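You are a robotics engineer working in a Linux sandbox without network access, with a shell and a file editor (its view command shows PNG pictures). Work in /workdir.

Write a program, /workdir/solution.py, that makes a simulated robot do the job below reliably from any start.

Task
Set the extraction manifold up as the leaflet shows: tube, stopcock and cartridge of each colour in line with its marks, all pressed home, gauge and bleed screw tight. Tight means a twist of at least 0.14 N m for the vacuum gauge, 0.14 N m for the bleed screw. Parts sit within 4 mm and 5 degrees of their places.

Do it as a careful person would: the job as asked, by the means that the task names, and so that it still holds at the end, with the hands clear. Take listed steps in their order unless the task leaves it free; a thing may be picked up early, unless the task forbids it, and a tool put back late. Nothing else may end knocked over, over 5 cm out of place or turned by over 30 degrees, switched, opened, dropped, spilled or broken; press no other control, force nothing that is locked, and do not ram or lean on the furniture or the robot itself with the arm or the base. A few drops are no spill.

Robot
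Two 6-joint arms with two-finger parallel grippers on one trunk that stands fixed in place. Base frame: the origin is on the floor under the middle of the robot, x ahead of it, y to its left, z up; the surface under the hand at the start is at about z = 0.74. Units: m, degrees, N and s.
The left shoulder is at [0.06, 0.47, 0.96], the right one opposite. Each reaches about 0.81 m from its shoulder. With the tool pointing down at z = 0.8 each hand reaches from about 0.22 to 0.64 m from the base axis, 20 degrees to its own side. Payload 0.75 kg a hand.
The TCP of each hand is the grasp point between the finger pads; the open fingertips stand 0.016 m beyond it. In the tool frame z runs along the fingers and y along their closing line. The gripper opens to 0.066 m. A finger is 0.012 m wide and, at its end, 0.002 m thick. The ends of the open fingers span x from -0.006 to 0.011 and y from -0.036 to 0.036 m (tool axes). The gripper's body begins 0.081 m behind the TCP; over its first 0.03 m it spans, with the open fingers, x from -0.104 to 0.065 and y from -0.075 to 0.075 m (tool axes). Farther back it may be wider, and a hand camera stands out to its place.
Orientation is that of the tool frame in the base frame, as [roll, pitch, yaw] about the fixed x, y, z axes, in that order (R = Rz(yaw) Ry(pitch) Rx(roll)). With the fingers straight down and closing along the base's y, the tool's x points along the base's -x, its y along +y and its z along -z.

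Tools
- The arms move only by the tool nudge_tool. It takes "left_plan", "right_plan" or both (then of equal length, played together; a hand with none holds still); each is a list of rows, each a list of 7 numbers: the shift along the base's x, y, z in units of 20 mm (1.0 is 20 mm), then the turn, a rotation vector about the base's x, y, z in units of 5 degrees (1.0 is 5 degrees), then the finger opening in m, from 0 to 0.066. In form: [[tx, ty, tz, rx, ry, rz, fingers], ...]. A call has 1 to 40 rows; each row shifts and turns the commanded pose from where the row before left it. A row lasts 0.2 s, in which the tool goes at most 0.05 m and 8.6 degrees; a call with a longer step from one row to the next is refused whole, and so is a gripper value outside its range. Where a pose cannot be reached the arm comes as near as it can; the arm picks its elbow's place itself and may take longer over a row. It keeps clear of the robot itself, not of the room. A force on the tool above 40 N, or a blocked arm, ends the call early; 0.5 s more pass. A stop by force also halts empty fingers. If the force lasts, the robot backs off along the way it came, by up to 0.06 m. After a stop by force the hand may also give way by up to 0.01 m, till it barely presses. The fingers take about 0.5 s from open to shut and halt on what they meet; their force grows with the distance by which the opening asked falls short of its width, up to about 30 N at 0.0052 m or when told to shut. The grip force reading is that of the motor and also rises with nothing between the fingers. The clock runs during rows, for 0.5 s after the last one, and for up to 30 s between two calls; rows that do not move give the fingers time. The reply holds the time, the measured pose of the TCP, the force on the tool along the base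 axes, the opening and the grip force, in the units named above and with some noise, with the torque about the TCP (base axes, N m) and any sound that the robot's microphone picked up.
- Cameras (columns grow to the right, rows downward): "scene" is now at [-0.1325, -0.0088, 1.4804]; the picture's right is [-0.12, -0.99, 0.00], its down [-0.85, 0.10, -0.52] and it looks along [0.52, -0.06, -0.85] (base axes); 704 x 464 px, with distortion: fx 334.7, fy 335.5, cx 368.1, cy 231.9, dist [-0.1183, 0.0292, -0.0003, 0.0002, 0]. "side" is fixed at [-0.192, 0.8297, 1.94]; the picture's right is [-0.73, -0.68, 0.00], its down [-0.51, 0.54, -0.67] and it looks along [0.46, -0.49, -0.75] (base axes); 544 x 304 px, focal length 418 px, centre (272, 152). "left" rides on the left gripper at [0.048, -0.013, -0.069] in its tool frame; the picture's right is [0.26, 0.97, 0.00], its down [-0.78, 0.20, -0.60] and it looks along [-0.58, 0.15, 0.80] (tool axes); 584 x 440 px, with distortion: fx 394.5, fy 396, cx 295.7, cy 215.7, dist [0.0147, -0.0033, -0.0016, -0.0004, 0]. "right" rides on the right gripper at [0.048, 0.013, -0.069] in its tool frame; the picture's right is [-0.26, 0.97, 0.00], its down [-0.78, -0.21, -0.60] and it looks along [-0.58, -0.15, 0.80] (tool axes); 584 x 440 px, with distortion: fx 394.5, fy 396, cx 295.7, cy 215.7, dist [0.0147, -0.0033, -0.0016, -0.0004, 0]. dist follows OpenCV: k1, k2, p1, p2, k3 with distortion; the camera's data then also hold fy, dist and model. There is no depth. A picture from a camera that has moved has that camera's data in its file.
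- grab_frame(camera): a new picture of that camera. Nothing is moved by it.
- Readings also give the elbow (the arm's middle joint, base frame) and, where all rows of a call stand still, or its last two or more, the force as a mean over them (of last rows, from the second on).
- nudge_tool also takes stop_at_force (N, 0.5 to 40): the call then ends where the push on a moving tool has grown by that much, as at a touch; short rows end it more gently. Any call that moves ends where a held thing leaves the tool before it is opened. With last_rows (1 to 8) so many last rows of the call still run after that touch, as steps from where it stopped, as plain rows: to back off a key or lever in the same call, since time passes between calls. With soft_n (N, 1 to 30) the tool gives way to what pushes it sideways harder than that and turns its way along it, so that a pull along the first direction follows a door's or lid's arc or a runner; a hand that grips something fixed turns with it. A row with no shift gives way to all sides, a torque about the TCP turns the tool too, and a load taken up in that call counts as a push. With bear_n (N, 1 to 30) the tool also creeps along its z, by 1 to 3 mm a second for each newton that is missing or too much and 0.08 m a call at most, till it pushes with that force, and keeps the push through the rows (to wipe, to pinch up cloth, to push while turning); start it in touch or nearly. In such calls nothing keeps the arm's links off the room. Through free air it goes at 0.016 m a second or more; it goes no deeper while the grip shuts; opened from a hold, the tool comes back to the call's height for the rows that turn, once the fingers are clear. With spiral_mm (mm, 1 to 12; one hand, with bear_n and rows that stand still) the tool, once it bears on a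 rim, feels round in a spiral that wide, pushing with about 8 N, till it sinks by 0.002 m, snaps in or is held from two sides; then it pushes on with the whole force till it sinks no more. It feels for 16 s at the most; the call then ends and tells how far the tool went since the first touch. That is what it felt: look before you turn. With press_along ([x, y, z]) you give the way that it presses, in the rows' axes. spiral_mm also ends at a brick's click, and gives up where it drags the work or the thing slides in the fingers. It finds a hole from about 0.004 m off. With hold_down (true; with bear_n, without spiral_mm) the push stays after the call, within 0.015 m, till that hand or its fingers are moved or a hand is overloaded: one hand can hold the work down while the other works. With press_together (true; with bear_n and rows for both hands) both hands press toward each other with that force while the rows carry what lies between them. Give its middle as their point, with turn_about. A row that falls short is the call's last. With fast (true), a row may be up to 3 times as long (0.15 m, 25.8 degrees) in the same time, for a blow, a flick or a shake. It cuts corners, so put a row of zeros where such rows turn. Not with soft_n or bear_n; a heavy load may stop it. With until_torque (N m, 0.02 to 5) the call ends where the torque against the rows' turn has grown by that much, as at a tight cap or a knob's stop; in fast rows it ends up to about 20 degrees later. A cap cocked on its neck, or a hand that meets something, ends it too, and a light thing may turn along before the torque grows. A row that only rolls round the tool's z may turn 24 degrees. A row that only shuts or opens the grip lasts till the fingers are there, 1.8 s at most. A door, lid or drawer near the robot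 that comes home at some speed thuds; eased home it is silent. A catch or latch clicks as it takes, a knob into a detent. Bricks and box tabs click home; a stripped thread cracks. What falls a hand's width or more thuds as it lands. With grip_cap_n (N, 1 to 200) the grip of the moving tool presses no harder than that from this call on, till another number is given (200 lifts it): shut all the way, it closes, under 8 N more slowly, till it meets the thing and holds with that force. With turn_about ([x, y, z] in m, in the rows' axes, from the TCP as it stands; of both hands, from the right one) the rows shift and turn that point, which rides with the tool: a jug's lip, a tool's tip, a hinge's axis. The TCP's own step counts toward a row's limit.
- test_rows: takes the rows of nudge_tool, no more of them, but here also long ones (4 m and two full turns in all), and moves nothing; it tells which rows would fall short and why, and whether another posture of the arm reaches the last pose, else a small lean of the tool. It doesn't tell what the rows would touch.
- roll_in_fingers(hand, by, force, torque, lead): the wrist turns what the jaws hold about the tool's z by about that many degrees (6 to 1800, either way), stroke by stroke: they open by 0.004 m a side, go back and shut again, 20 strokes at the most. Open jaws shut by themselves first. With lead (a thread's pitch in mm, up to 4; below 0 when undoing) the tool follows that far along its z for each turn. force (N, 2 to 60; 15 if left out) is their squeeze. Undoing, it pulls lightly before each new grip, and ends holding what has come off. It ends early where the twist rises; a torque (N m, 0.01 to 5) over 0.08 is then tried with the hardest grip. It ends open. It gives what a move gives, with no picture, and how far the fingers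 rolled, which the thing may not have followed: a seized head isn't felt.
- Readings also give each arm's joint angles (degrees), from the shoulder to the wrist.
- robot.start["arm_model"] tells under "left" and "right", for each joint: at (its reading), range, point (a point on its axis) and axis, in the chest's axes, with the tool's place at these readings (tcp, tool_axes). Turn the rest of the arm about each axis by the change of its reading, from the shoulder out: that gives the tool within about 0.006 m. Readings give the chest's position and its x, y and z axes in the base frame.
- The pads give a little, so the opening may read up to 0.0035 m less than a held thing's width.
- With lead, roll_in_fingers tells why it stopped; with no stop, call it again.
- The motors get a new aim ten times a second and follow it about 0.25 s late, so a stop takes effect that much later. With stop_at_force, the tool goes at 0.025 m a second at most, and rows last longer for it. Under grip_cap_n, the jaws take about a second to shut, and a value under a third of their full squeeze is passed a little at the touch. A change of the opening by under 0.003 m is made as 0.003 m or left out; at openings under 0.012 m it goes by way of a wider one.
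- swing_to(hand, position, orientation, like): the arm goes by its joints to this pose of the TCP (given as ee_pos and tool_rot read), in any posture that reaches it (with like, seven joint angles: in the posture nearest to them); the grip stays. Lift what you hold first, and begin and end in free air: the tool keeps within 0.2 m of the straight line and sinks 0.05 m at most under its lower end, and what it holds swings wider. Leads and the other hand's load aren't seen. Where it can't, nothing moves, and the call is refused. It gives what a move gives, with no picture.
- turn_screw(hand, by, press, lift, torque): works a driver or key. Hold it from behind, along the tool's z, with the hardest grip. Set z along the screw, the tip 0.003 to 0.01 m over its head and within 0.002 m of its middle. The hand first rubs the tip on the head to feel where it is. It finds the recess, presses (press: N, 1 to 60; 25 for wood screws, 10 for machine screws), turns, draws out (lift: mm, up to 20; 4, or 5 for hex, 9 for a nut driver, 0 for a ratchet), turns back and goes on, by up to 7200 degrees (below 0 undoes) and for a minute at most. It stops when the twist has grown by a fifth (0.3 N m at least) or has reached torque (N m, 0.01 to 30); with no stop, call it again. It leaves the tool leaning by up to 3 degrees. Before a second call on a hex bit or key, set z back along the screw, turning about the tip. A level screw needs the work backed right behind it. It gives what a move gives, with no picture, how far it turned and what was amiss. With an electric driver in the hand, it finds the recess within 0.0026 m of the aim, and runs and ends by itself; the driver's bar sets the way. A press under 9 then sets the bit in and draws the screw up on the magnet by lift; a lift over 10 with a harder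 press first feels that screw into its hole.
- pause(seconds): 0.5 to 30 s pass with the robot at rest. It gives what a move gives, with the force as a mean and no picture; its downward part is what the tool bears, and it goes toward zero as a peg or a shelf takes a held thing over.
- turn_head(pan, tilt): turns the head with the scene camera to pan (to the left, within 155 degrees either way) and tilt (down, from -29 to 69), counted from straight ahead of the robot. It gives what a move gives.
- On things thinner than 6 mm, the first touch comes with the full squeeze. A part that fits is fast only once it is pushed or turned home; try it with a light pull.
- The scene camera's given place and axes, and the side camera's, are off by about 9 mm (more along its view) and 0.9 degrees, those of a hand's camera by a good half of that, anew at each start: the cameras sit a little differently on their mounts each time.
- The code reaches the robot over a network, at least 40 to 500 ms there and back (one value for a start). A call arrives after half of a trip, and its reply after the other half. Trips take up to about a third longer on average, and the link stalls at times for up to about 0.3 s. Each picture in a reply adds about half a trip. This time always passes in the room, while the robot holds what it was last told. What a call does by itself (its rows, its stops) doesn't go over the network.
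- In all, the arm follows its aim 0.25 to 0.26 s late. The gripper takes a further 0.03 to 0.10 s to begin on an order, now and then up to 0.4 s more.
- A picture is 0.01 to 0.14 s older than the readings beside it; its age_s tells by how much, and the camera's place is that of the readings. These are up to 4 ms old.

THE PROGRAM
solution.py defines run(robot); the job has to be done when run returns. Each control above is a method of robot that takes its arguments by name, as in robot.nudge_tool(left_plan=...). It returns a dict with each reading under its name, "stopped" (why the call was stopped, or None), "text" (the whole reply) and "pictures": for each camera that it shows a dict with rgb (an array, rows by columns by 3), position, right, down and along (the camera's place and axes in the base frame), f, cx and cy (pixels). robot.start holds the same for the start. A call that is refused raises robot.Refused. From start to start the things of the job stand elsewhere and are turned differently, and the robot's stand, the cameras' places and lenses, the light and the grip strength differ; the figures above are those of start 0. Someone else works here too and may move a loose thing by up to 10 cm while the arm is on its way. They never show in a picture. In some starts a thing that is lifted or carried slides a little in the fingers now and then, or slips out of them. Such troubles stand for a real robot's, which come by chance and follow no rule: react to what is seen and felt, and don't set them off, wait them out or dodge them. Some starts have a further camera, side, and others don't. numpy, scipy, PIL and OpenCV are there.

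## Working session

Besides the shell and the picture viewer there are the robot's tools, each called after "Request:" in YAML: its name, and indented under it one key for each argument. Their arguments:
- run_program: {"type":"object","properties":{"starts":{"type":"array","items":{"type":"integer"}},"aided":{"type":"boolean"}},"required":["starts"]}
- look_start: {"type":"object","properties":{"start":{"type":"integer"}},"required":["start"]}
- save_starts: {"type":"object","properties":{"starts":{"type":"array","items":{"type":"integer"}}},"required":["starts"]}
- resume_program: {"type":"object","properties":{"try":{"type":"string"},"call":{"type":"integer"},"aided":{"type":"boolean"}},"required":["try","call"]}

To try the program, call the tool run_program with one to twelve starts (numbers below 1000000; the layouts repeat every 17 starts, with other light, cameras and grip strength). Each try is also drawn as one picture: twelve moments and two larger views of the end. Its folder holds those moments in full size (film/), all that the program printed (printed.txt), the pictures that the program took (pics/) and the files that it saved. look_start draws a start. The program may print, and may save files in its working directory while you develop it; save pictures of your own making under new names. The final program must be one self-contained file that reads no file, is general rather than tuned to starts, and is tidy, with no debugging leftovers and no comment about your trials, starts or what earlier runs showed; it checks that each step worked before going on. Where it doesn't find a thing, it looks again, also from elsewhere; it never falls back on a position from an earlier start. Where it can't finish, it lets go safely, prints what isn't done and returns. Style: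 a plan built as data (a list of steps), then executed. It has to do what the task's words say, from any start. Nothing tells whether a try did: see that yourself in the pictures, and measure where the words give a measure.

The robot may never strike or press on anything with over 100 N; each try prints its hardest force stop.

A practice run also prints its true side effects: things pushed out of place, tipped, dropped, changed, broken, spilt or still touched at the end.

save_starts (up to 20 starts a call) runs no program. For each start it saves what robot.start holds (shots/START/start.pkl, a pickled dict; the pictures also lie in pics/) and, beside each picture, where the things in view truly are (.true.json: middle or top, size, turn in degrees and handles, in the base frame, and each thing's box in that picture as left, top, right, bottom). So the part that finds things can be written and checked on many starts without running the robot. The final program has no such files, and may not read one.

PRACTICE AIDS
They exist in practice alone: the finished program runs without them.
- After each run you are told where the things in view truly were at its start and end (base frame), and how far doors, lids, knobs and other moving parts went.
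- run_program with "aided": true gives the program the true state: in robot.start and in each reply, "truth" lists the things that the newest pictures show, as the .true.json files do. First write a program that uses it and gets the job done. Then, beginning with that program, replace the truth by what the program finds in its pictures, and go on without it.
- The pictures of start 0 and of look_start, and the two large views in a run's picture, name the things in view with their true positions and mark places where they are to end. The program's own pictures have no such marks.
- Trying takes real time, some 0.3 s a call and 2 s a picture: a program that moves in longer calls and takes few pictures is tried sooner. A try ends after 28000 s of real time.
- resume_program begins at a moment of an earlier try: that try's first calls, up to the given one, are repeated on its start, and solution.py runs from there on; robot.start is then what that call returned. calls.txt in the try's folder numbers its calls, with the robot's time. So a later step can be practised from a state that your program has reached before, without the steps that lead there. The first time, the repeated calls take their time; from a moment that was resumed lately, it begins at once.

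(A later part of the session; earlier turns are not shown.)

```bash
cd /workdir/dev; cat p7_hand.py p8_racks.py
```

```text
# ----------------------------------------------------------------------------------------------
# The hands: arms that see
# ----------------------------------------------------------------------------------------------

STRETCH, MOVED = 0.975, 15 * MM
PAD = np.array([2, 0, 6]) * MM
# Slack of a fit (mm, degrees) and its searches (pixels): before the arm's errors are known, at the first
# look after a long way, and at a look soon after another.
ROUGH_LOOK = {"slack": (12, 12, 6, 2, 2, 4), "searches": (48, 16, 6, 4)}
FIRST_LOOK = {"slack": (8, 8, 2, 0.5, 0.5, 3), "searches": (32, 10, 6, 4)}
NEXT_LOOK = {"slack": (1.5, 1.5, 1.2, 0.3, 0.3, 0.5), "searches": (14, 6, 4)}
Load = namedtuple("Load", "model grip taken")


def hand_points(opening):
    """Points all over the fingers, the camera and the front of the gripper, in the tool's axes."""
    points = []
    for z in np.arange(16, -61, -5.0):
        half, thick = min(5 + 0.28 * (16 - z), 17.6) + 10 * (z < -32), min(1.7 + 0.436 * (16 - z), 26)
        middle = max(3.5 - 0.078 * (16 - z), 0)
        points += [(middle + x, side * (opening / MM / 2 + y), z)
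                   for side in (1, -1) for x in (-half, 0, half) for y in (0.1 * (16 - z), thick)]
    points += [(x, y, z) for x, z in ((32, -82), (48, -69), (66, -56), (78, -74)) for y in np.arange(-36, 37, 9)]
    points += [(x, y, -81) for x in np.linspace(-104, 65, 9) for y in np.linspace(-75, 75, 9)]
    return np.array(points) * MM


def stretch_cost(stretch):
    return sum(weight * np.maximum(excess, 0) ** 2
               for weight, excess in ((30, stretch - 0.9), (300, stretch - 0.945), (10, 0.42 - stretch)))


def sound(fit):
    """Whether a fit is borne out all round, or else mostly, with the thing just where it was expected."""
    if fit.support > 0.6 and np.linalg.norm(fit.change[:3]) < (6 if fit.support > 0.75 else 2) * MM:
        return fit.weakest > 0.1 and fit.doubt < 3 * MM
    return fit.support > 0.45 and fit.weakest > 0.25 and fit.doubt < 2.5 * MM


class Hand(Arm):
    """An arm with a camera, which keeps the map up to date."""

    def __init__(self, robot, side, bench):
        super().__init__(robot, side)
        self.bench = bench
        self.load = None
        self.mount, self.bench_colour, self.mount_support = None, None, 0.0
        self.calibrate(robot.start["pictures"][side])

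    def calibrate(self, data):
        """Learns from a picture of the open fingers how the camera really sits on the hand."""
        picture = Picture(data)
        picture.frame = inverse(self.tool) @ picture.frame
        fit = Fit(picture, fingers(WIDEST), [], np.eye(4), (8, 8, 8, 0.7, 0.7, 0.7), searches=(64, 24, 8, 4))
        if fit.support >= self.mount_support:
            self.mount, self.bench_colour = inverse(fit.frame) @ picture.frame, picture.bench
            self.mount_support = fit.support

    def stretch(self, targets):
        return self.linkage.stretch(np.asarray(targets))

    def distance(self, thing):
        return np.linalg.norm(thing.frame[:3, 3] - self.linkage.shoulder)

    def bearing(self, place):
        """The heading from the shoulder to a place."""
        x, y = place[:2] - self.linkage.shoulder[:2]
        return np.degrees(np.arctan2(y, x))

    # Seeing

    def grab(self):
        return self.robot.grab_frame(camera=self.side)["pictures"][self.side]

    def picture(self):
        return Picture(self.grab(), self.tool @ self.mount, self.bench_colour)

    def scene(self, without):
        """What the camera may see besides one model."""
        scene = [(fingers(self.width), self.tool)]
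        scene += [(t.model, t.frame) for t in self.bench.things if np.linalg.norm((t.frame - self.tool)[:3, 3]) < 0.55]
        if self.load:
            scene.append((self.load.model, self.tool @ self.load.grip))
        return [(model, frame) for model, frame in scene if model is not without]

    def find(self, picture, thing, focus=(0, 0, 0), manner=FIRST_LOOK, others=()):
        """The fit of a thing at its place on the map or else some way from it, if there is a sound one."""
        others = self.scene(thing.model) + list(others)
        fit = Fit(picture, thing.model, others, thing.frame, pivot=focus, **manner)
        if not sound(fit):
            guesses = search_bench(picture, kinds_in(picture), thing.probes, thing.frame[:2, 3], (0.12, 0.12),
                                   yaw_of(thing.frame) + np.arange(-30, 31, 3), 3 * MM, base=thing.frame[2, 3])
            fits = [Fit(picture, thing.model, others, guess, pivot=focus, **FIRST_LOOK) for _, guess in guesses]
            fit = max(fits, key=lambda f: sound(f) * f.support)
        return fit if sound(fit) else None

    def settle(self, thing, seen, focus=(0, 0, 0)):
        """Moves a thing on the map to where it is seen, and tells how far that is. Its height is known,
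        and corrects the hand's."""
        level = pose(apply(seen, focus)) @ planar(0, 0, yaw_of(seen)) @ pose(-np.array(focus))
        self.correct(self.offsets, self.shift + UP * (thing.frame - level)[2, 3])
        distance = np.linalg.norm((apply(level, focus) - apply(thing.frame, focus))[:2])
        distance += 0.1 * abs(np.radians(wrap(yaw_of(level) - yaw_of(thing.frame))))
        thing.move_to(level)
        return distance

    def glance(self, thing, focus):
        """Follows the load in the hand, and a thing if it shows well where the map has it. Returns the fit."""
        picture = self.picture()
        if self.load:
            self.regard_load(picture)
        fit = Fit(picture, thing.model, self.scene(thing.model), thing.frame, pivot=focus, **NEXT_LOOK)
        if sound(fit):
            self.settle(thing, fit.frame, focus)
            picture.frame = self.tool @ self.mount
        return fit

    def look(self, thing, focus=(0, 0, 0), first=False):
        """Places the thing anew on the map, and the load in the hand, from one picture."""
        if first:
            picture = self.picture()
            if self.load:
                self.regard_load(picture)
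        else:
            fit = self.glance(thing, focus)
            if sound(fit) or fit.matches.count < 100:
                return
            picture = fit.matches.picture
        fit = self.find(picture, thing, focus)
        if not fit:
            raise Lost(thing)
        if self.settle(thing, fit.frame, focus) > MOVED:
            raise Moved(f"the {thing.name} has moved")

    def regard_load(self, picture):
        """Sees how the load sits now; it can slide and turn in the plane of the pads, and roll between them."""
        model, grip, taken = self.load
        pads, axes = apply(inverse(taken), PAD), planar(0, 0, heading_of(inverse(taken)))[:3, :3]
        fits = []
        for slack, searches in (((2, 1.2, 2, 1.2, 3, 6), (16, 6, 4)), ((5, 1.2, 8, 1.2, 10, 10), (56, 16, 6, 4))):
            fits.append(Fit(picture, model, self.scene(model), self.tool @ taken, slack, pads, searches, axes))
            if fits[-1].weakest > 0.4:
                break
        fit = fits[-1] if fits[-1].support > fits[0].support + 0.1 else fits[0]
        if fit.support > 0.35:
            was = grip  #D
            grip = inverse(self.tool) @ fit.frame
            if np.linalg.norm((apply(grip, pads) - apply(was, pads))) > 2.5 * MM or lean_of(inverse(was) @ grip) > 3.5: log('SLIDE', _who(), fmt(inverse(was @ pose(pads)) @ grip @ pose(pads)), 's%.2f' % fit.support)  #D
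            self.load = Load(model, grip, taken if fit is fits[0] else grip)
        return fit

    def view(self, place, heading, tilt, distance):
        """A pose from which the place shows just beyond the gap between the fingertips."""
        ray = unit(np.array([20, 0, 16]) * MM - self.mount[:3, 3])
        return self.within_reach(tool_pose(place, heading, tilt) @ pose(-self.mount[:3, 3] - distance * ray))

    # Moving

    def within_reach(self, target):
        """The target, drawn toward the shoulder as far as need be."""
        while self.stretch(target) > STRETCH:
            target = pose(unit((self.linkage.shoulder - target[:3, 3]) * (1, 1, 0)) * 5 * MM) @ target
        return target

    def strain(self, target):
        """What it costs the arm to be at the target; infinite if it cannot."""
        joints, stretch = self.linkage.joints(target), self.stretch(target)
        low, high = self.linkage.limits.T
        if stretch > STRETCH + 0.01 or joints[4] < np.radians(10) or min(*(joints - low), *(high - joints)) < np.radians(8):
            return np.inf
        return stretch_cost(stretch) + 0.03 * joints[5] ** 2 + 0.3 * ramp(np.degrees(joints[4]), 28, 10) ** 2

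    def clearance(self, tools, points, without=()):
        """How near the points, given in the tool's axes, come to the bench or to a thing on it."""
        points = np.vstack([apply(tool, points) for tool in tools])
        least = points[:, 2].min() - BENCH
        for thing in self.bench.things:
            if thing not in without:
                local = apply(inverse(thing.frame), points)
                corners = thing.bulk.corners
                near = ((local > corners.min(0) - least) & (local < corners.max(0) + least)).all(1)
                least = min(least, thing.bulk.gap(local[near]).min(initial=least))
        return least

    @property
    def points(self):
        """Points all over the hand and its load."""
        carried = [apply(self.load.grip, self.load.model.edges(UP)[0][::4])] if self.load else []
        return np.vstack([hand_points(self.opening), *carried])

    def vantage(self, hover, place):
        """The camera looks forward past the fingertips, so it sees a place below from some way back.
        Returns such a pose, and one over the hover pose that it can go straight on to."""
        points, backward = self.points, apply(planar(0, 0, heading_of(hover)), (-1, 0, 0))
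        for height in np.arange(0, 0.09, 0.01):
            over = lift(height) @ hover
            for back in np.arange(0.01, 0.13, 0.01):
                view = pose(back * backward) @ over
                x, _, z = apply(inverse(view), place) - self.mount[:3, 3]
                if -x > 0.42 * z:
                    break
            if self.clearance(self.linkage.between(over, view, 10 * MM), points) > 8 * MM:
                break
        return self.within_reach(view), self.within_reach(over)

    def travel(self, target, within=4 * MM):
        """Goes to the target, rising as far as it takes to pass over everything on the way."""
        start, points = self.tool, self.points
        lowest = max(start[2, 3], target[2, 3])
        for height in np.arange(lowest, max(BENCH + 0.4, lowest + MM), 0.015):
            first, last = [lift(height - end[2, 3]) @ end for end in (start, target)]
            route = [self.within_reach(p) for p in [first] + self.linkage.between(first, last, 20 * MM)]
            if self.clearance(route, points) > 18 * MM:
                break
        self.go(*route, target, within=within, step=40 * MM)

    @property
    def parking(self):
        x, y, _ = self.linkage.shoulder
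        return tool_pose((x + 0.24, y, BENCH + 0.29), 0)

    @property
    def parked(self):
        return self.miss(self.parking) < 30 * MM

    def park(self):
        if not self.parked:
            self.travel(self.parking, within=25 * MM)
# ----------------------------------------------------------------------------------------------
# The survey: what the racks hold, and how far the arms are off their readings
# ----------------------------------------------------------------------------------------------

ARM_DOUBT = np.r_[np.radians([0.8, 0.3, 0.3, 3.0, 2.0, 2.5]), np.array([4, 4, 3]) * MM]
MAP_DOUBT = np.array([12 * MM, 12 * MM, 2.5])
Sighting = namedtuple("Sighting", "hand readings thing in_tool")


def shown(picture, kinds, frame, points, kind):
    """For each row of points of a thing (mm), how much of it looks like a kind of surface."""
    pixels = picture.project(apply(frame, np.array(points) * MM))
    return (picture.sample(pixels, kinds[kind]) * picture.shows(pixels)).mean(1)


def read_rack(picture, kinds, others, kind, rough):
    """Takes the rack for one of this kind; returns how well that holds, the rack and its fit."""
    rack = make_rack(kind)
    frame = search_bench(picture, kinds, rack.probes, rough[:2, 3], (0.045, 0.045),
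                         yaw_of(rough) + np.arange(-10, 11, 2), 2 * MM, 1)[0][1]
    slots, certainty = (np.arange(5) - 2) * RACK_PITCH, 1.0
    for _ in range(2):
        if kind != "screw":
            band = [[(x + dx, 0, RACKS[kind][3] + BANDS[kind] + dz) for dx in (-3, 0, 3) for dz in (-5, -2, 2, 5)]
                    for x in slots]
            evidence = np.array([shown(picture, kinds, frame, band, colour) for colour in COLOURS]).T
            order = linear_sum_assignment(-evidence)[1]
            rack, certainty = make_rack(kind, [COLOURS[k] for k in order]), np.sort(evidence[range(5), order])[1]
        fit = Fit(picture, rack.model, others, frame, **ROUGH_LOOK)
        frame = fit.frame
    if kind == "stopcock":
        handles = [[(x, -13, z) for z in (20, 23, 26)] for x in slots]
        certainty = min(certainty, shown(picture, kinds, frame, handles, "vivid").mean())
    return sound(fit) * (certainty > 0.3) * fit.support, rack, fit


def inspect_rack(hand, rack):
    """Learns from close by what a rack holds; returns the rack as it is, and where it is seen."""
    place = rack.frame[:3, 3] + UP * 0.6 * rack.model.corners[:, 2].max()
    facing = hand.bearing(place) + wrap(2 * (yaw_of(rack.frame) + 90 - hand.bearing(place))) / 2
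    turned = rack.frame @ planar(0, 0, 180)
    guesses = [("screw", rack.frame), ("screw", turned)] if GAUGE in rack.holds else [
        ("tube", rack.frame), ("cartridge", rack.frame), ("stopcock", rack.frame), ("stopcock", turned)]
    for swing, tilt, distance in ((0, 25, 0.235), (20, 15, 0.27), (-20, 30, 0.25)):
        hand.travel(hand.view(place, facing + swing, tilt, distance), within=10 * MM)
        picture = hand.picture()
        kinds, others = kinds_in(picture), hand.scene(rack.model)
        (score, read, fit), frame = max(((read_rack(picture, kinds, others, *guess), guess[1]) for guess in guesses),
                                        key=lambda found: found[0][0])
        if score > 0.7:
            read.frame = frame
            hand.bench.racks[hand.bench.racks.index(rack)] = read
            return read, fit.frame
    raise Lost(rack)


class Survey:
    """Finds the errors of both arms and the places of things that best fit all sightings of those things."""

    def __init__(self, hands):
        self.hands, self.sightings, self.rough = hands, [], {}

    def record(self, hand, thing, seen):
        if np.linalg.norm((seen - thing.frame)[:2, 3]) > 35 * MM:
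            self.sightings = [sighting for sighting in self.sightings if sighting.thing is not thing]
            self.rough[thing] = planar(*seen[:2, 3], yaw_of(seen), BENCH)
        self.rough.setdefault(thing, thing.frame)
        self.sightings.append(Sighting(hand, hand.joints - hand.offsets, thing, inverse(hand.tool) @ seen))
        best = least_squares(self._misfit, np.zeros(18 + 3 * len(self.rough)), loss="soft_l1", f_scale=3)
        errors, frames = self._unpack(best.x)
        for other, error in errors.items():
            other.correct(error[:6], error[6:])
        for other, frame in frames.items():
            other.frame = frame
        log('CAL', hand.side, np.degrees(hand.offsets).round(2), (hand.shift * 1e3).round(1), 'res', best.fun[-6:].round(1), 'rms %.2f' % best.fun[len(best.x):].std())  #D

    def _unpack(self, unknowns):
        changes = unknowns[18:].reshape(-1, 3) * MAP_DOUBT
        return (dict(zip(self.hands, unknowns[:18].reshape(2, 9) * ARM_DOUBT)),
                {thing: frame @ planar(*change) for (thing, frame), change in zip(self.rough.items(), changes)})

    def _misfit(self, unknowns):
        errors, frames = self._unpack(unknowns)
        misfits = [unknowns]
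        for hand, readings, thing, in_tool in self.sightings:
            tool = pose(errors[hand][6:] - hand.shift) @ hand.linkage.tool(readings + errors[hand][:6])
            off = inverse(frames[thing]) @ tool @ in_tool
            misfits += [off[:3, 3] / MM, 3 * np.degrees(turn_vector(off[:3, :3]))]
        return np.concatenate(misfits)

    def circle(self, hand, thing):
        """Sights one thing from several sides."""
        for swing, tilt in ((-80, 20), (-35, 0), (35, 35), (80, 15)):
            place = thing.frame[:3, 3] + UP * 0.04
            view = hand.view(place, hand.bearing(place) + swing, tilt, 0.24)
            if np.isfinite(hand.strain(view)) and hand.clearance([view], hand_points(WIDEST)) > 0.04:
                hand.travel(view, within=15 * MM)
                fit = hand.find(hand.picture(), thing, manner=ROUGH_LOOK)
                if fit and fit.support > 0.6:
                    self.record(hand, thing, fit.frame)
```

```bash
cd /workdir/dev; cat p9_plan.py
```

```text
# ----------------------------------------------------------------------------------------------
# Choosing grasps, and where the tank should stand
# ----------------------------------------------------------------------------------------------

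# How high a thing is taken, how wide it is there and how far the fingers open for it (mm); from which
# sides (None if it is round) and with what tilts; how high over its seat it meets the mouth (mm).
Handling = namedtuple("Handling", "height width opening headings tilts entry")
HANDLING = {
    "carrier": Handling(54, 38, 56, (0, 180), (0, 8, 16, 24, -8, -16, -24), 89),
    "tube": Handling(67, 16, 25, None, (0, 8, 16, 24), 48),
    "lid": Handling(51, 26, 44, (0, 180), (0, 10, 20, 30, -10, -20, -30), 27),
    "gauge": Handling(30, 40, 54, None, (0, 10, 20, 30, 40, 48), 1.5),
    "bleed screw": Handling(26, 25.4, 40, None, (0, 10, 20, 30, 40, 48), 1.5),
    "stopcock": Handling(29, 12, 23, (90, 78, 102, 65, 115, -90, -65, -115), (0, 10, 20, 28, 35, 42), 8),
    "cartridge": Handling(58, 15.6, 26, None, (0, 10, 20, 28, 35, 42, 49, 56), 8),
}
HOVER = 30 * MM
# How much further than usual the pads go past a stopcock's axis, to keep off its handle.
OFF_HANDLE = 2.5 * MM
# Where the open tank may be taken by a wall: x, y, heading, the most tilt, and what a metre of way costs there.
Wall = namedtuple("Wall", "x y heading tilt price")
LONG_WALLS = [Wall(x * way, y, 90 - 90 * way, 40 if x == -100 else 28, 1 + abs(x) / 25)
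              for x in (-100, -55, 0, 55, 100) for y in (-36, 36) for way in (1, -1)]
END_WALLS = [Wall(x, 0, heading, 40, 7) for x in (-137, 137) for heading in (90, -90)]
# At what distances of the tank from a rack the hand begins to be cramped there, and is badly so.
ELBOW_ROOM = {"tube": (0.04, -0.02), "cartridge": (0.08, -0.04), "stopcock": (0.1, 0.03), "gauge": (0.08, 0), "bleed screw": (0.08, 0)}
WALL_HEIGHT, REGRASP = 88, 0.3


def held_at(point, heading, tilt):
    """The tool's pose when its pads hold the point (mm)."""
    return tool_pose(np.array(point) * MM, heading, tilt) @ pose(-PAD)


def grips_for(kind):
    """The tool's poses in a thing's axes, each with a cost for being awkward."""
    handling = HANDLING[kind]
    for heading in handling.headings or (0,):
        for tilt in handling.tilts:
            grip, awkward = held_at((0, 0, handling.height), heading, tilt), 0.15 * (tilt / 40) ** 2 + 0.05 * (tilt < 0)
            awkward += ramp(tilt, 35, 60) ** 2
            if kind == "stopcock":
                awkward += abs(wrap(heading - 90)) / 1000
                if heading > 0:
                    grip = pose(apply(planar(0, 0, heading), (OFF_HANDLE, 0, 0))) @ grip
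            yield grip, awkward


class Stands:
    """Places and directions that a thing may have on the bench, as arrays that broadcast."""

    def __init__(self, x, y, yaw, limit=STRETCH):
        self.x, self.y, self.yaw, self.limit = x, y, yaw, limit

    @classmethod
    def at(cls, frame):
        return cls(*frame[:2, 3], yaw_of(frame))

    def place(self, point):
        cos, sin = np.cos(np.radians(self.yaw)), np.sin(np.radians(self.yaw))
        return self.x + cos * point[0] - sin * point[1], self.y + sin * point[0] + cos * point[1]

    def strain(self, hand, seat, grip, is_round=False, most_roll=150):
        """What it costs the hand to hold a thing at that seat of each stand; infinite if it cannot."""
        wrist = grip @ pose(-UP * hand.linkage.hand)
        x, y, z = hand.linkage.shoulder
        xs, ys = self.place((seat if is_round else seat @ wrist)[:3, 3])
        away = np.hypot(xs - x, ys - y) + is_round * wrist[0, 3]
        stretch = np.hypot(away, BENCH + (seat @ wrist)[2, 3] - z) / (hand.linkage.upper + hand.linkage.fore)
        roll = 0 if is_round else wrap(np.degrees(np.arctan2(ys - y, xs - x)) - self.yaw - heading_of(seat @ grip))
        return np.where((stretch < self.limit) & (np.abs(roll) < most_roll), stretch_cost(stretch), np.inf)

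    def room(self, free):
        """How far the tank at each stand is from the nearest place on the map that is not free."""
        distances = cv2.distanceTransform(np.pad(free, 1), cv2.DIST_L2, 5)[1:-1, 1:-1]
        distances = (distances - cv2.distanceTransform(1 - free, cv2.DIST_L2, 5)) * MAP_CELL
        least = np.inf
        for point in product(np.linspace(-0.14, 0.14, 13), (-0.039, 0, 0.039)):
            cells = [np.rint((v - corner) / MAP_CELL).astype(int).clip(0, count - 1)
                     for v, corner, count in zip(self.place(point), MAP_CENTRE - MAP_REACH, free.shape)]
            least = np.minimum(least, distances[cells[0], cells[1]])
        return least


def footprints(things, margin=0.0):
    """The cells of the map that the things stand on."""
    covered = np.zeros(np.rint(2 * MAP_REACH / MAP_CELL).astype(int), np.uint8)
    for thing in things:
        cells = (apply(thing.frame, thing.outline(margin))[:, :2] - MAP_CENTRE + MAP_REACH) / MAP_CELL
        cv2.fillConvexPoly(covered, np.rint(cells[:, ::-1] * 16).astype(np.int32), 1, shift=4)
    return covered


def free_spot(bench, hand, grip):
    """A place at the side of the bench where a hand can set the carrier or the lid down."""
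    xs, ys = np.arange(0.2, 0.62, 0.02), np.sign(hand.linkage.shoulder[1]) * np.arange(0.1, 0.66, 0.02)
    yaws = np.arange(0, 360, 15)
    stands = Stands(xs[:, None], ys, yaws[:, None, None], STRETCH - 0.04)
    room = stands.room(bench.ground & ~footprints(bench.things))
    inner = np.minimum(*[np.abs(stands.place((x, 0))[1]) for x in (-0.15, 0.15)])
    costs = stands.strain(hand, lift(0.04), grip, most_roll=100) + np.where(room > 0.025, 0.1 * np.abs(ys), np.inf)
    costs = costs + 0.3 * ramp(room, 0.07, 0.025) ** 2 + ramp(inner, 0.24, 0)
    if not np.isfinite(costs.min()):
        raise Trouble("there is no free place on the bench")
    k, i, j = np.unravel_index(costs.argmin(), costs.shape)
    return planar(xs[i], ys[j], yaws[k], BENCH)


class Errand(namedtuple("Errand", "kind source part target seat")):
    """A thing or a part of one (then source is its rack) that goes to a seat, given in the target's axes."""

    @property
    def name(self):
        return f"{self.part.colour} {self.kind}" if self.kind in BANDS else self.kind

    @property
    def start(self):
        """Where it is, in its source's axes."""
        return self.source.seat(self.part) if self.part else np.eye(4)

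    @property
    def entry(self):
        """How high over its seat it meets the mouth."""
        return self.target.size[2] * MM - self.seat[2, 3] if self.target.is_rack else HANDLING[self.kind].entry * MM

    def effort(self, hands, stands):
        """What the errand costs, at best, with the tank at each stand."""
        handling, best = HANDLING[self.kind], np.inf
        is_round, over = handling.headings is None, lift(self.entry + HOVER + STACKING[self.target.name]) @ self.seat
        for hand, (grip, awkward) in product(hands, grips_for(self.kind)):
            start = self.source.frame @ self.start
            if is_round:
                start = planar(*start[:2, 3], hand.bearing(start[:3, 3]), start[2, 3])
            fetch = max(hand.strain(lift(height) @ start @ grip) for height in (0, 0.04))
            if np.isfinite(fetch):
                best = np.minimum(best, fetch + awkward + stands.strain(hand, over, grip, is_round))
        if self.part in (GAUGE, BLEED):
            upright = held_at((0, 0, handling.height), 0, 0)
            best = best + np.minimum(*[2 * stands.strain(hand, over, upright, True) for hand in hands])
        return best


class Stations:
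    """Plans the moves of the open tank, on a grid of stands that has its present one in it."""

    def __init__(self, bench, hands):
        self.bench, self.hands = bench, hands
        (x, y), yaw = bench.tank.frame[:2, 3], yaw_of(bench.tank.frame)
        xs, ys = [v + 0.02 * np.arange(min(round((low - v) / 0.02), 0), max(round((high - v) / 0.02), 0) + 1)
                  for v, low, high in ((x, 0.26, 0.62), (y, -0.24, 0.24))]
        self.shape = (36, len(xs), len(ys))
        self.here = [np.ravel_multi_index((k, np.abs(xs - x).argmin(), np.abs(ys - y).argmin()), self.shape)
                     for k in (0, 18)]
        limit = np.full(self.shape, STRETCH - 0.02)
        limit.flat[self.here] = STRETCH
        self.stands = Stands(xs[:, None], ys, yaw + 10.0 * np.arange(36)[:, None, None], limit)

    def frame(self, index):
        k, i, j = np.unravel_index(index, self.shape)
        return planar(self.stands.x[i, 0], self.stands.y[j], self.stands.yaw[k, 0, 0], BENCH)

    def next_move(self, phases):
        """Each phase is a list of errands. Returns whether the tank is better taken the other way round,
        and the first move as (hand, wall, frames), which is None if it may stay."""
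        bench, costs = self.bench, 0.0
        for index in reversed(range(len(phases))):
            gone = [errand.source for phase in phases[:index] for errand in phase if not errand.part]
            obstacles = [t for t in bench.things if t not in bench.tank.stack and t not in gone]
            room = self.stands.room(bench.ground & ~footprints(obstacles) | footprints([bench.tank]))
            empty = bench.carrier in obstacles
            costs, leads, holds = self._spread(costs + self._cost(phases[index], room), room, LONG_WALLS + END_WALLS * empty)
        node = min(self.here[:1 + empty], key=lambda here: costs.flat[here])
        log('COST %.2f' % costs.flat[node])  #D
        if not np.isfinite(costs.flat[node]):
            raise Blocked("there is no way to bring the tank within reach")
        turned, node, count, frames = node != self.here[0], leads[node], costs.size, []
        hold = holds[node // count - 1] if node >= count else None
        while node >= count:
            frames.append(self.frame(node % count))
            node = leads[node]
        return turned, hold and (*hold, frames)

    def _cost(self, errands, room):
        """The cost of a phase at each stand; the hands need some room round the racks they take from."""
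        cost = 0.3 * ramp(room, 0.02, -0.01) ** 2
        for kind in {errand.kind for errand in errands}:
            alike = sorted((e for e in errands if e.kind == kind), key=lambda e: e.seat[0, 3])
            cost = cost + np.maximum(*[e.effort(self.hands, self.stands) for e in (alike[0], alike[-1])])
            if alike[0].part:
                apart = self.stands.room(1 - footprints([alike[0].source]))
                cost = cost + ramp(apart, *ELBOW_ROOM[kind]) ** 2
        return cost

    def _spread(self, goal_costs, room, walls):
        """The least cost from each stand on, by way of holds on the tank's walls and the moves they allow.
        Nodes are the stands, first with no hold and then with each; leads gives the next node on the way."""
        count, cells = goal_costs.size, np.arange(goal_costs.size).reshape(self.shape)
        toll = np.where(room > -0.015, 1 + 60 * ramp(room, 0.025, -0.015) ** 3, np.inf)
        holds, edges = [], []
        for hand, wall in product(self.hands, walls):
            grip = held_at((wall.x, wall.y, WALL_HEIGHT + 15), wall.heading, wall.tilt)
            strain = self.stands.strain(hand, np.eye(4), grip, most_roll=115)
            rate = (toll * (wall.price + 3 * strain)).ravel()
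            holds.append((hand, wall))
            first, able = len(holds) * count, np.flatnonzero(np.isfinite(rate))
            edges += [(able + first, able, REGRASP + strain.flat[able]), (able, able + first, np.full(len(able), 1e-6))]
            for step in ((1, 0, 0), (0, 1, 0), (0, 0, 1), (0, 1, 1), (0, 1, -1)):
                others = np.roll(np.pad(cells, ((0, 0), (1, 1), (1, 1)), constant_values=-1), step, (0, 1, 2))
                others = others[:, 1:-1, 1:-1].ravel()[able]
                joined = (others >= 0) & np.isfinite(rate[others])
                ends = able[joined], others[joined]
                weights = 0.01 * np.linalg.norm(step) * (rate[ends[0]] + rate[ends[1]])
                edges += [(ends[0] + first, ends[1] + first, weights), (ends[1] + first, ends[0] + first, weights)]
        goal, goals = (len(holds) + 1) * count, np.flatnonzero(np.isfinite(goal_costs))
        edges.append((np.full(len(goals), goal), goals, goal_costs.flat[goals] + 1e-6))
        sources, targets, weights = map(np.concatenate, zip(*edges))
        costs, leads = dijkstra(csr_matrix((weights, (sources, targets)), (goal + 1, goal + 1)), indices=goal,
                                return_predecessors=True)
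        return costs[:count].reshape(self.shape), np.where(leads == goal, -1, leads), holds


def errands_for(bench):
    """For each kind of thing, the errands that are still to be done."""
    errands = {kind: [] for kind in HANDLING}
    for thing in (bench.carrier, bench.lid):
        if thing not in bench.tank.stack:
            errands[thing.name].append(Errand(thing.name, thing, None, bench.tank, lift(STACKING[thing.name])))
    for rack in bench.racks:
        for part in rack.holds:
            target, z = bench.carrier if part.kind == "tube" else bench.lid, SEATS[part.kind]
            x = (COLOURS.index(part.colour) - 2) * PORT_PITCH if part.kind in BANDS else THREAD_X * (1 - 2 * (part == GAUGE))
            errands[part.kind].append(Errand(part.kind, rack, part, target, pose((x * MM, 0, z * MM))))
    return errands
```

```bash
cd /workdir/dev; cat p10_fitter.py
```

```text
# ----------------------------------------------------------------------------------------------
# Fetching and fitting
# ----------------------------------------------------------------------------------------------

# One way to do an errand: the thing's pose in its source's and its target's axes, and the tool's in its own.
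Choice = namedtuple("Choice", "cost hand errand start seat grip")
# The forces (N) tried on a push fit: while it is held, and then with the fingertips on its top.
HELD_PRESSES, TOP_PRESSES = (10, 16, 21, 26), (22, 27, 32)
# How deep (mm) it must have entered before each of the former, and after the last.
DEPTHS = (0.7, 0.7, 2.5, 3, 3)
# Where a part is set down in search of its hole, one try after the other (mm ahead and to the left).
PECKS = ((0, 0), (-1.2, 0), (0, 1.2), (0, -1.2), (1.2, 0), (-1.8, 1.8), (-1.8, -1.8), (-2.8, 0))
# The twist (N m, beyond the wrist's friction) that ends a stroke, that is aimed at, and that will do.
SNUG, TIGHT, TIGHT_ENOUGH = 0.15, 0.24, 0.17
# The camera looks forward past the fingertips, so it sees more of what is below from a little way back.
STEP_BACK = pose((20 * MM, 0, -5 * MM))


class Fitter(Hand):
    """A hand that takes things from their places and fits them."""

    choice, tried = None, ()

    def send(self, aims, **options):
        stopped = super().send(aims, **options)
        if self.load and not self.opening and not self.holds(HANDLING[self.choice.errand.kind].width):
            raise Dropped(f"the {self.choice.errand.name} has slipped out of the fingers")
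        return stopped

    def best_turn(self, errand, thing, place, grip, rise):
        """What it costs to hold the errand's thing at a place on another, and that place turned as is best."""
        handling, points = HANDLING[errand.kind], hand_points(HANDLING[errand.kind].opening * MM)
        best = (np.inf, place)
        for angle in (0,) if handling.headings else range(0, 360, 15):
            turned = place @ planar(0, 0, angle)
            tool = thing.frame @ turned @ grip
            cost = max(self.strain(tool), self.strain(lift(rise) @ tool))
            if cost < best[0] and errand.part:
                cost += 0.6 * ramp(self.clearance([tool, lift(0.02) @ tool], points), 6 * MM, -2 * MM) ** 2
            best = min(best, (cost, turned), key=lambda option: option[0])
        return best

    def best_seat(self, errand, grip):
        return self.best_turn(errand, errand.target, errand.seat, grip, errand.entry + HOVER / 2)

    def choose(self, errand):
        """The best way for this hand to do an errand."""
        choices, start = [], errand.start
        with errand.source.lacking(errand.part):
            for grip, awkward in grips_for(errand.kind):
                awkward += 0.08 * sum(np.allclose(grip, c.grip) for c in self.tried if c.errand.name == errand.name)
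                fetch, turned = self.best_turn(errand, errand.source, start, grip, 0.04)
                fit, seat = self.best_seat(errand, grip)
                choices.append(Choice(awkward + fetch + fit, self, errand, turned, seat, grip))
        return min(choices, key=lambda choice: choice.cost)

    def approach(self, thing, goal, focus, heights, point):
        """Comes down toward the pose goal() by the given heights over it, with a look at the thing from each."""
        def vantage():
            return self.vantage(lift(heights[0]) @ goal(), apply(thing.frame, focus))

        self.travel(vantage()[0])
        self.look(thing, focus, first=True)
        self.line_up(thing, lambda: lift(heights[1]) @ goal(), focus, point, 4 * MM, vantage()[1])
        self.line_up(thing, lambda: lift(heights[2]) @ goal(), focus, point, 1.3 * MM)

    def line_up(self, thing, goal, focus, point, within, *way):
        """Moves and looks by turns until a point of the tool is where the pose goal() puts it."""
        for attempt in range(5):
            self.go(*way[attempt:], goal(), within=within, step=10 * MM, point=point)
            self.look(thing, focus)
            if self.miss(goal(), point) < within * (1 + 0.3 * attempt):
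                return
        raise Trouble(f"the {self.side} hand does not get into line with the {thing.name}")

    def holds(self, width):
        return abs(self.width + 1.5 * MM - width * MM) < 3 * MM

    def close_on(self, name, width):
        opening = self.opening
        self.grip(0)
        if not self.holds(width):
            self.grip(opening)
            raise Trouble(f"the {name} is not between the fingers")

    def rise(self, height=0.05):
        self.go(self.within_reach(lift(height) @ self.tool), step=10 * MM, within=12 * MM)

    def lower(self, target):
        """Goes gently down to a pose that something may keep it from."""
        self.glide(target, step=5 * MM, free=False)

    def let_go(self, opening, height=0.05):
        self.grip(opening)
        self.load = self.choice = None
        self.rise(height)

    def fetch(self, choice):
        errand, source, handling = choice.errand, choice.errand.source, HANDLING[choice.errand.kind]
        focus = apply(choice.start @ choice.grip, PAD)
        self.opening, self.tried = handling.opening * MM, (*self.tried, choice)
        self.approach(source, lambda: source.frame @ choice.start @ choice.grip, focus, (0.065, 0.035, 0), PAD)
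        grip = inverse(self.tool) @ source.frame @ choice.start
        self.close_on(errand.name, handling.width)
        if errand.part:
            model = Model(part_solids(errand.part))
            del source.holds[errand.part]
        else:
            model, source.frame = source.model, None
        self.load, self.choice = Load(model, grip, grip), choice
        self.rise()
        self.regard_load(self.picture())

    def set_down(self):
        """Sets the carrier or the lid in the hand down at the side of the bench."""
        thing = self.choice.errand.source
        frame = free_spot(self.bench, self, inverse(self.load.grip))
        log('SPOT', fmt(frame))  #D
        self.travel(lift(0.025) @ frame @ inverse(self.load.grip))
        self.regard_load(self.picture())
        self.lower(lift(-3 * MM) @ frame @ inverse(self.load.grip))
        self.ease()
        thing.frame = frame
        self.let_go(HANDLING[thing.name].opening * MM)
        self.inspect(thing)

    def put_back(self):
        """Gets rid of the load: a part goes back into its rack."""
        errand, start = self.choice.errand, self.choice.start
        if not errand.part:
            return self.set_down()
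        self.choice = self.choice._replace(errand=errand._replace(target=errand.source, seat=start))
        self.insert(errand.source, start)

    def load_over(self, frame):
        """How high the load is over the given pose."""
        self.regard_load(self.picture())
        log('load', fmt(inverse(frame) @ self.tool @ self.load.grip), 'slid', fmt(self.choice.grip @ self.load.grip))  #D
        return (self.tool @ self.load.grip - frame)[2, 3]

    def insert(self, target, seat):
        """Lowers the part in the hand into its hole, makes it fast there as its kind needs, and leaves it."""
        errand, shift = self.choice.errand, PECKS[0]
        enter = self.snap_in if errand.kind in BANDS else self.thread_in
        if errand.kind == "tube" or target.is_rack:
            enter = self.slide_in
        mouth, heights = seat[:3, 3] + UP * errand.entry, errand.entry + np.array([HOVER, 15 * MM, 4 * MM])

        def goal():
            tool = target.frame @ seat @ inverse(self.load.grip)
            return pose(apply(planar(0, 0, heading_of(tool)), np.r_[shift, 0] * MM)) @ tool

        self.approach(target, goal, mouth, heights, self.load.grip[:3, 3])
        self.snapped = False
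        for shift in PECKS:
            if shift != PECKS[0]:
                self.line_up(target, lambda: lift(heights[2]) @ goal(), mouth, self.load.grip[:3, 3], 1.3 * MM)
            log('over', shift, fmt(inverse(target.frame @ seat) @ self.tool @ self.load.grip)); rel(target.name, errand.name)  #D
            if enter(errand, seat, goal()):
                break
        else:
            raise Trouble(f"the {errand.name} does not go into its hole")
        rel(target.name, errand.name)  #D
        target.holds[errand.part] = tuple(seat[[0, 2], 3] / MM)
        self.let_go(HANDLING[errand.kind].opening * MM, 0.025)
        if self.check_part(target, errand.part) is None:
            self.travel(self.vantage(self.tool, apply(target.frame, mouth))[0])
            if self.check_part(target, errand.part) is None:
                del target.holds[errand.part]
                raise Dropped(f"the {errand.name} has not stayed in its place")
        rel(target.name, errand.name)  #D
        if enter == self.snap_in and not self.snapped:
            self.press_top(target, errand.part)
        self.rise(0.025)

    def slide_in(self, errand, seat, goal):
        """Lowers a tube through its mouth and down to its seat; tells whether it got there."""
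        for height, allowed in ((errand.entry - 12 * MM, errand.entry - 4 * MM), (-1.5 * MM, 4.5 * MM)):
            self.lower(lift(height) @ goal)
            if self.load_over(errand.target.frame @ seat) > allowed:
                self.lower(lift(errand.entry + 5 * MM) @ goal)
                return False
        self.ease()
        return True

    def snap_in(self, errand, seat, goal):
        """Sets a push fit on its hole; if it enters, presses it upright, harder and harder until it snaps home.
        Tells whether it has entered."""
        target = errand.target
        self.push(lift(errand.entry - 2 * MM) @ goal, 5)
        for force, depth in zip(HELD_PRESSES + (0,), DEPTHS):
            if self.snapped:
                break
            self.glance(target, seat[:3, 3] + UP * errand.entry)
            height = (self.tool @ self.load.grip - target.frame @ seat)[2, 3]
            log('load', fmt(inverse(target.frame @ seat) @ self.tool @ self.load.grip), 'slid', fmt(self.choice.grip @ self.load.grip)); rel(target.name, errand.name)  #D
            if height > errand.entry - depth * MM and not self.tug(target, seat):
                return False
            if force:
                self.push(lift(height) @ target.frame @ seat @ inverse(self.load.grip), force)
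                log('PUSH', force, self.snapped)  #D
        self.ease()
        return True

    def thread_in(self, errand, seat, goal):
        """Sets a screw on its hole and gives it a short turn; tells whether the thread has caught."""
        self.lower(lift(-3 * MM) @ goal)
        self.load_over(errand.target.frame @ seat)  #D
        axis = pose((errand.target.frame @ seat)[:3, 3])
        self.lower(axis @ planar(0, 0, -25) @ inverse(axis) @ lift(-3 * MM) @ goal)
        caught = self.tug(errand.target, seat)
        if caught:
            self.ease()
        return caught

    def tug(self, target, seat):
        """Pulls the part up out of its hole. If its target comes along instead, it sets both down again and
        returns True."""
        before = self.tool
        for height in (10 * MM, 15 * MM, 20 * MM):
            self.lower(lift(height) @ before)
            picture, risen = self.picture(), (self.tool - before)[2, 3]
            self.regard_load(picture)
            fit = Fit(picture, target.model, self.scene(target.model), lift(risen / 2) @ target.frame,
                      (1, 1, 5, 1, 1.5, 0.5), seat[:3, 3], (24, 8, 4))
            log('TUG', 'risen %.1f lid %.1f' % (risen * 1e3, risen * 500 + fit.change[2] * 1e3), fmt(inverse(fit.frame @ seat) @ self.tool @ self.load.grip))  #D
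            if risen / 2 + fit.change[2] > max(2 * MM, risen / 3):
                break
            if (self.tool @ self.load.grip - fit.frame @ seat)[2, 3] > self.choice.errand.entry + 2 * MM:
                return False
        self.push(before, 5)
        return True

    def press_top(self, lid, part):
        """Presses a push fit that stands in its hole home with the tips of the shut fingers."""
        top = apply(lid.seat(part), UP * Model(part_solids(part)).corners[:, 2].max())
        tilt = 180 - lean_of(self.tool)
        tips = np.array([3.5 + min(tilt, 5), 0, 16]) * MM
        rotation = self.tool[:3, :3]

        def goal():
            return pose(apply(lid.frame, top), rotation) @ pose(-tips)

        self.go(lift(0.015) @ goal(), step=10 * MM, within=4 * MM)
        self.grip(0)
        for force in TOP_PRESSES:
            self.line_up(lid, lambda: lift(5 * MM) @ goal(), top, tips, 1.3 * MM)
            self.push(goal(), force)
            log('TOP', force, self.snapped, (self.tool - goal())[:3, 3].round(4) * 1e3)  #D
            if self.snapped:
                break
        self.rise(0.015)
        self.grip(HANDLING[part.kind].opening * MM)
        if not self.snapped:
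            raise Trouble(f"the {part.colour} {part.kind} does not snap home")

    def check_part(self, thing, part):
        """How a part stands to its seat; None if it is not seen there."""
        seat = thing.seat(part)
        with thing.lacking(part):
            picture = self.glance(thing, seat[:3, 3]).matches.picture
            fit = Fit(picture, Model(part_solids(part)), self.scene(None), thing.frame @ seat, (1, 1, 4, 2, 2, 8),
                      searches=(24, 10, 6, 4))
        log('CHECK', part.kind, fmt(inverse(thing.frame @ seat) @ fit.frame), 's%.2f' % fit.support)  #D
        return inverse(thing.frame @ seat) @ fit.frame if fit.support > 0.35 else None

    def tighten(self, lid, part):
        """Turns a screw that stands in its thread, stroke by stroke, until it is tight."""
        handling, x = HANDLING[part.kind], lid.holds[part][0]
        heading = self.bearing(apply(lid.frame, (x * MM, 0, 0))) + 80 - yaw_of(lid.frame)
        grip = tool_pose(UP * (handling.height + 5) * MM, heading)

        def goal():
            return lid.frame @ lid.seat(part) @ grip

        self.opening, frictions, nips = handling.opening * MM, [], 0
        self.approach(lid, goal, apply(lid.seat(part), UP * 0.03), (0.06, 0.03, 0), PAD)
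        for _ in range(24):
            self.close_on(part.kind, handling.width)
            stopped, twist = self.roll(range(4, 161, 4), force=2, until_torque=SNUG)
            friction = np.median(frictions or [0.06])
            log('STROKE %.2f' % twist, 'z%.1f' % lid.holds[part][1], bool(stopped))  #D
            if stopped or twist > friction + SNUG:
                tight = self.nip(friction) > TIGHT_ENOUGH
            else:
                tight, frictions = False, frictions + [twist]
            self.grip(handling.opening * MM)
            self.go(goal(), within=2.5 * MM)
            off = self.check_part(lid, part)
            if off is not None:
                lid.holds[part] = (x, lid.holds[part][1] + 0.7 * off[2, 3] / MM)
            if tight and lid.holds[part][1] < THREAD_END + 2.5:
                lid.holds[part] = (x, THREAD_END)
                return self.rise()
            nips += tight
            if nips > 2:
                break
            if self.miss(goal()) > 1.7 * MM:
                self.go(goal(), within=1.7 * MM)
        raise Trouble(f"the {part.kind} does not come tight in its seat")

    def nip(self, friction):
        """Turns on in small steps; returns the twist that the screw has taken."""
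        twists = [self.roll([3] * 3)[1] - friction]
        while len(twists) < 9 and np.mean(twists[-2:]) < TIGHT or len(twists) < 2:
            twists.append(self.roll([3] * 3)[1] - friction)
        log('NIP', np.round(twists, 2), 'friction %.2f' % friction)  #D
        return np.mean(twists[-2:])

    def limb(self, tool):
        """Points along the gripper and the forearm."""
        body, wrist = apply(tool, [-UP * 0.09, -UP * self.linkage.hand])
        return np.vstack([np.linspace(body, wrist, 4), np.linspace(wrist, self.linkage.shoulder + UP * 0.25, 8)])

    def viewpoints(self, thing, height, distances, shunned=None):
        """Poses from which all of a thing shows, the best first; they keep away from the shunned points."""
        place, rated = thing.frame[:3, 3] + UP * height, []
        for swing, tilt, distance in product(range(-60, 61, 20), (30, 20, 10), distances):
            heading = self.bearing(place) + swing
            view = self.view(place, heading, tilt, distance)
            cost = self.strain(view) + abs(swing) / 250 - tilt / 100 + distance
            cost += 0.4 * np.cos(np.radians(heading - yaw_of(thing.frame))) ** 2
            if shunned is not None and cdist(self.limb(view), shunned).min() < 0.25:
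                continue
            if np.isfinite(cost):
                rated.append((cost, heading, view))
        while rated:
            _, heading, view = min(rated, key=lambda rating: rating[0])
            rated = [rating for rating in rated if abs(rating[1] - heading) > 1]
            yield view

    def seek(self, thing):
        """Where a thing is, from a view of all of it."""
        if not self.load:
            self.opening = WIDEST
        for view in islice(self.viewpoints(thing, 0.04, (0.3, 0.34)), 3):
            self.travel(view, within=10 * MM)
            fit = self.find(self.picture(), thing)
            if fit:
                return fit.frame
        raise Lost(thing)

    def inspect(self, thing):
        self.settle(thing, self.seek(thing))

    def watch(self, holder, tank):
        """From where it is, sees how the other hand's load stands to the tank, and places the tank on the
        map by that. Tells whether it saw both."""
        picture, (model, grip, _) = self.picture(), holder.load
        grasp, rim = fingers(holder.width), UP * TANK_RIM * MM
        load = Fit(picture, model, self.scene(None) + [(grasp, holder.tool)], holder.tool @ grip,
                   (5, 5, 5, 1.5, 1.5, 2), inverse(grip)[:3, 3], (20, 8, 4))
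        others = [(model, load.frame), (grasp, load.frame @ inverse(grip))]
        fit = sound(load) and self.find(picture, tank, rim, FIRST_LOOK, others)
        if fit: log('link', (load.change[:3] * 1e3).round(1), 'rel', fmt(inverse(fit.frame) @ load.frame)); rel('tank', holder.choice.errand.kind)  #D
        if fit and holder.settle(tank, holder.tool @ grip @ inverse(load.frame) @ fit.frame, rim) > MOVED:
            raise Moved("the tank has moved")
        return bool(fit)

    def shift_tank(self, tank, wall, frames):
        """Takes the open tank by a wall and carries it, just off the bench, through the frames."""
        frames = [tank.frame] + frames[1:]
        grips = [held_at((wall.x, wall.y, WALL_HEIGHT), wall.heading, tilt) for tilt in np.linspace(0, wall.tilt, 5)]
        grip = min(grips, key=lambda grip: 0.1 * (1 + grip[2, 2]) / 0.25 + max(
            stretch_cost(self.stretch(lift(0.02) @ frame @ grip)) for frame in frames))
        self.opening = 26 * MM
        self.travel(self.within_reach(lift(0.06) @ tank.frame @ grip @ STEP_BACK))
        marker = tank.stack[-1]
        fit = Fit(self.picture(), marker.model, self.scene(marker.model), marker.frame, **FIRST_LOOK)
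        if fit.support < 0.5 or self.settle(marker, fit.frame) > MOVED:
            raise Lost(marker)
        self.go(lift(0.025) @ tank.frame @ grip, step=10 * MM, within=3 * MM)
        self.go(tank.frame @ grip, step=10 * MM)
        self.close_on("tank's wall", 6.5)
        if self.glide(*[lift(0.02) @ frame @ grip for frame in frames], step=10 * MM, free=False):
            reached = self.tool @ inverse(grip)
            frames.append(planar(*reached[:2, 3], yaw_of(reached), BENCH))
        self.lower(frames[-1] @ grip)
        self.ease()
        tank.move_to(self.tool @ inverse(grip))
        self.let_go(22 * MM)
        self.inspect(tank.stack[-1])
        log('goal', fmt(frames[-1]), 'tank', fmt(tank.frame)); truth('tank')  #D
```

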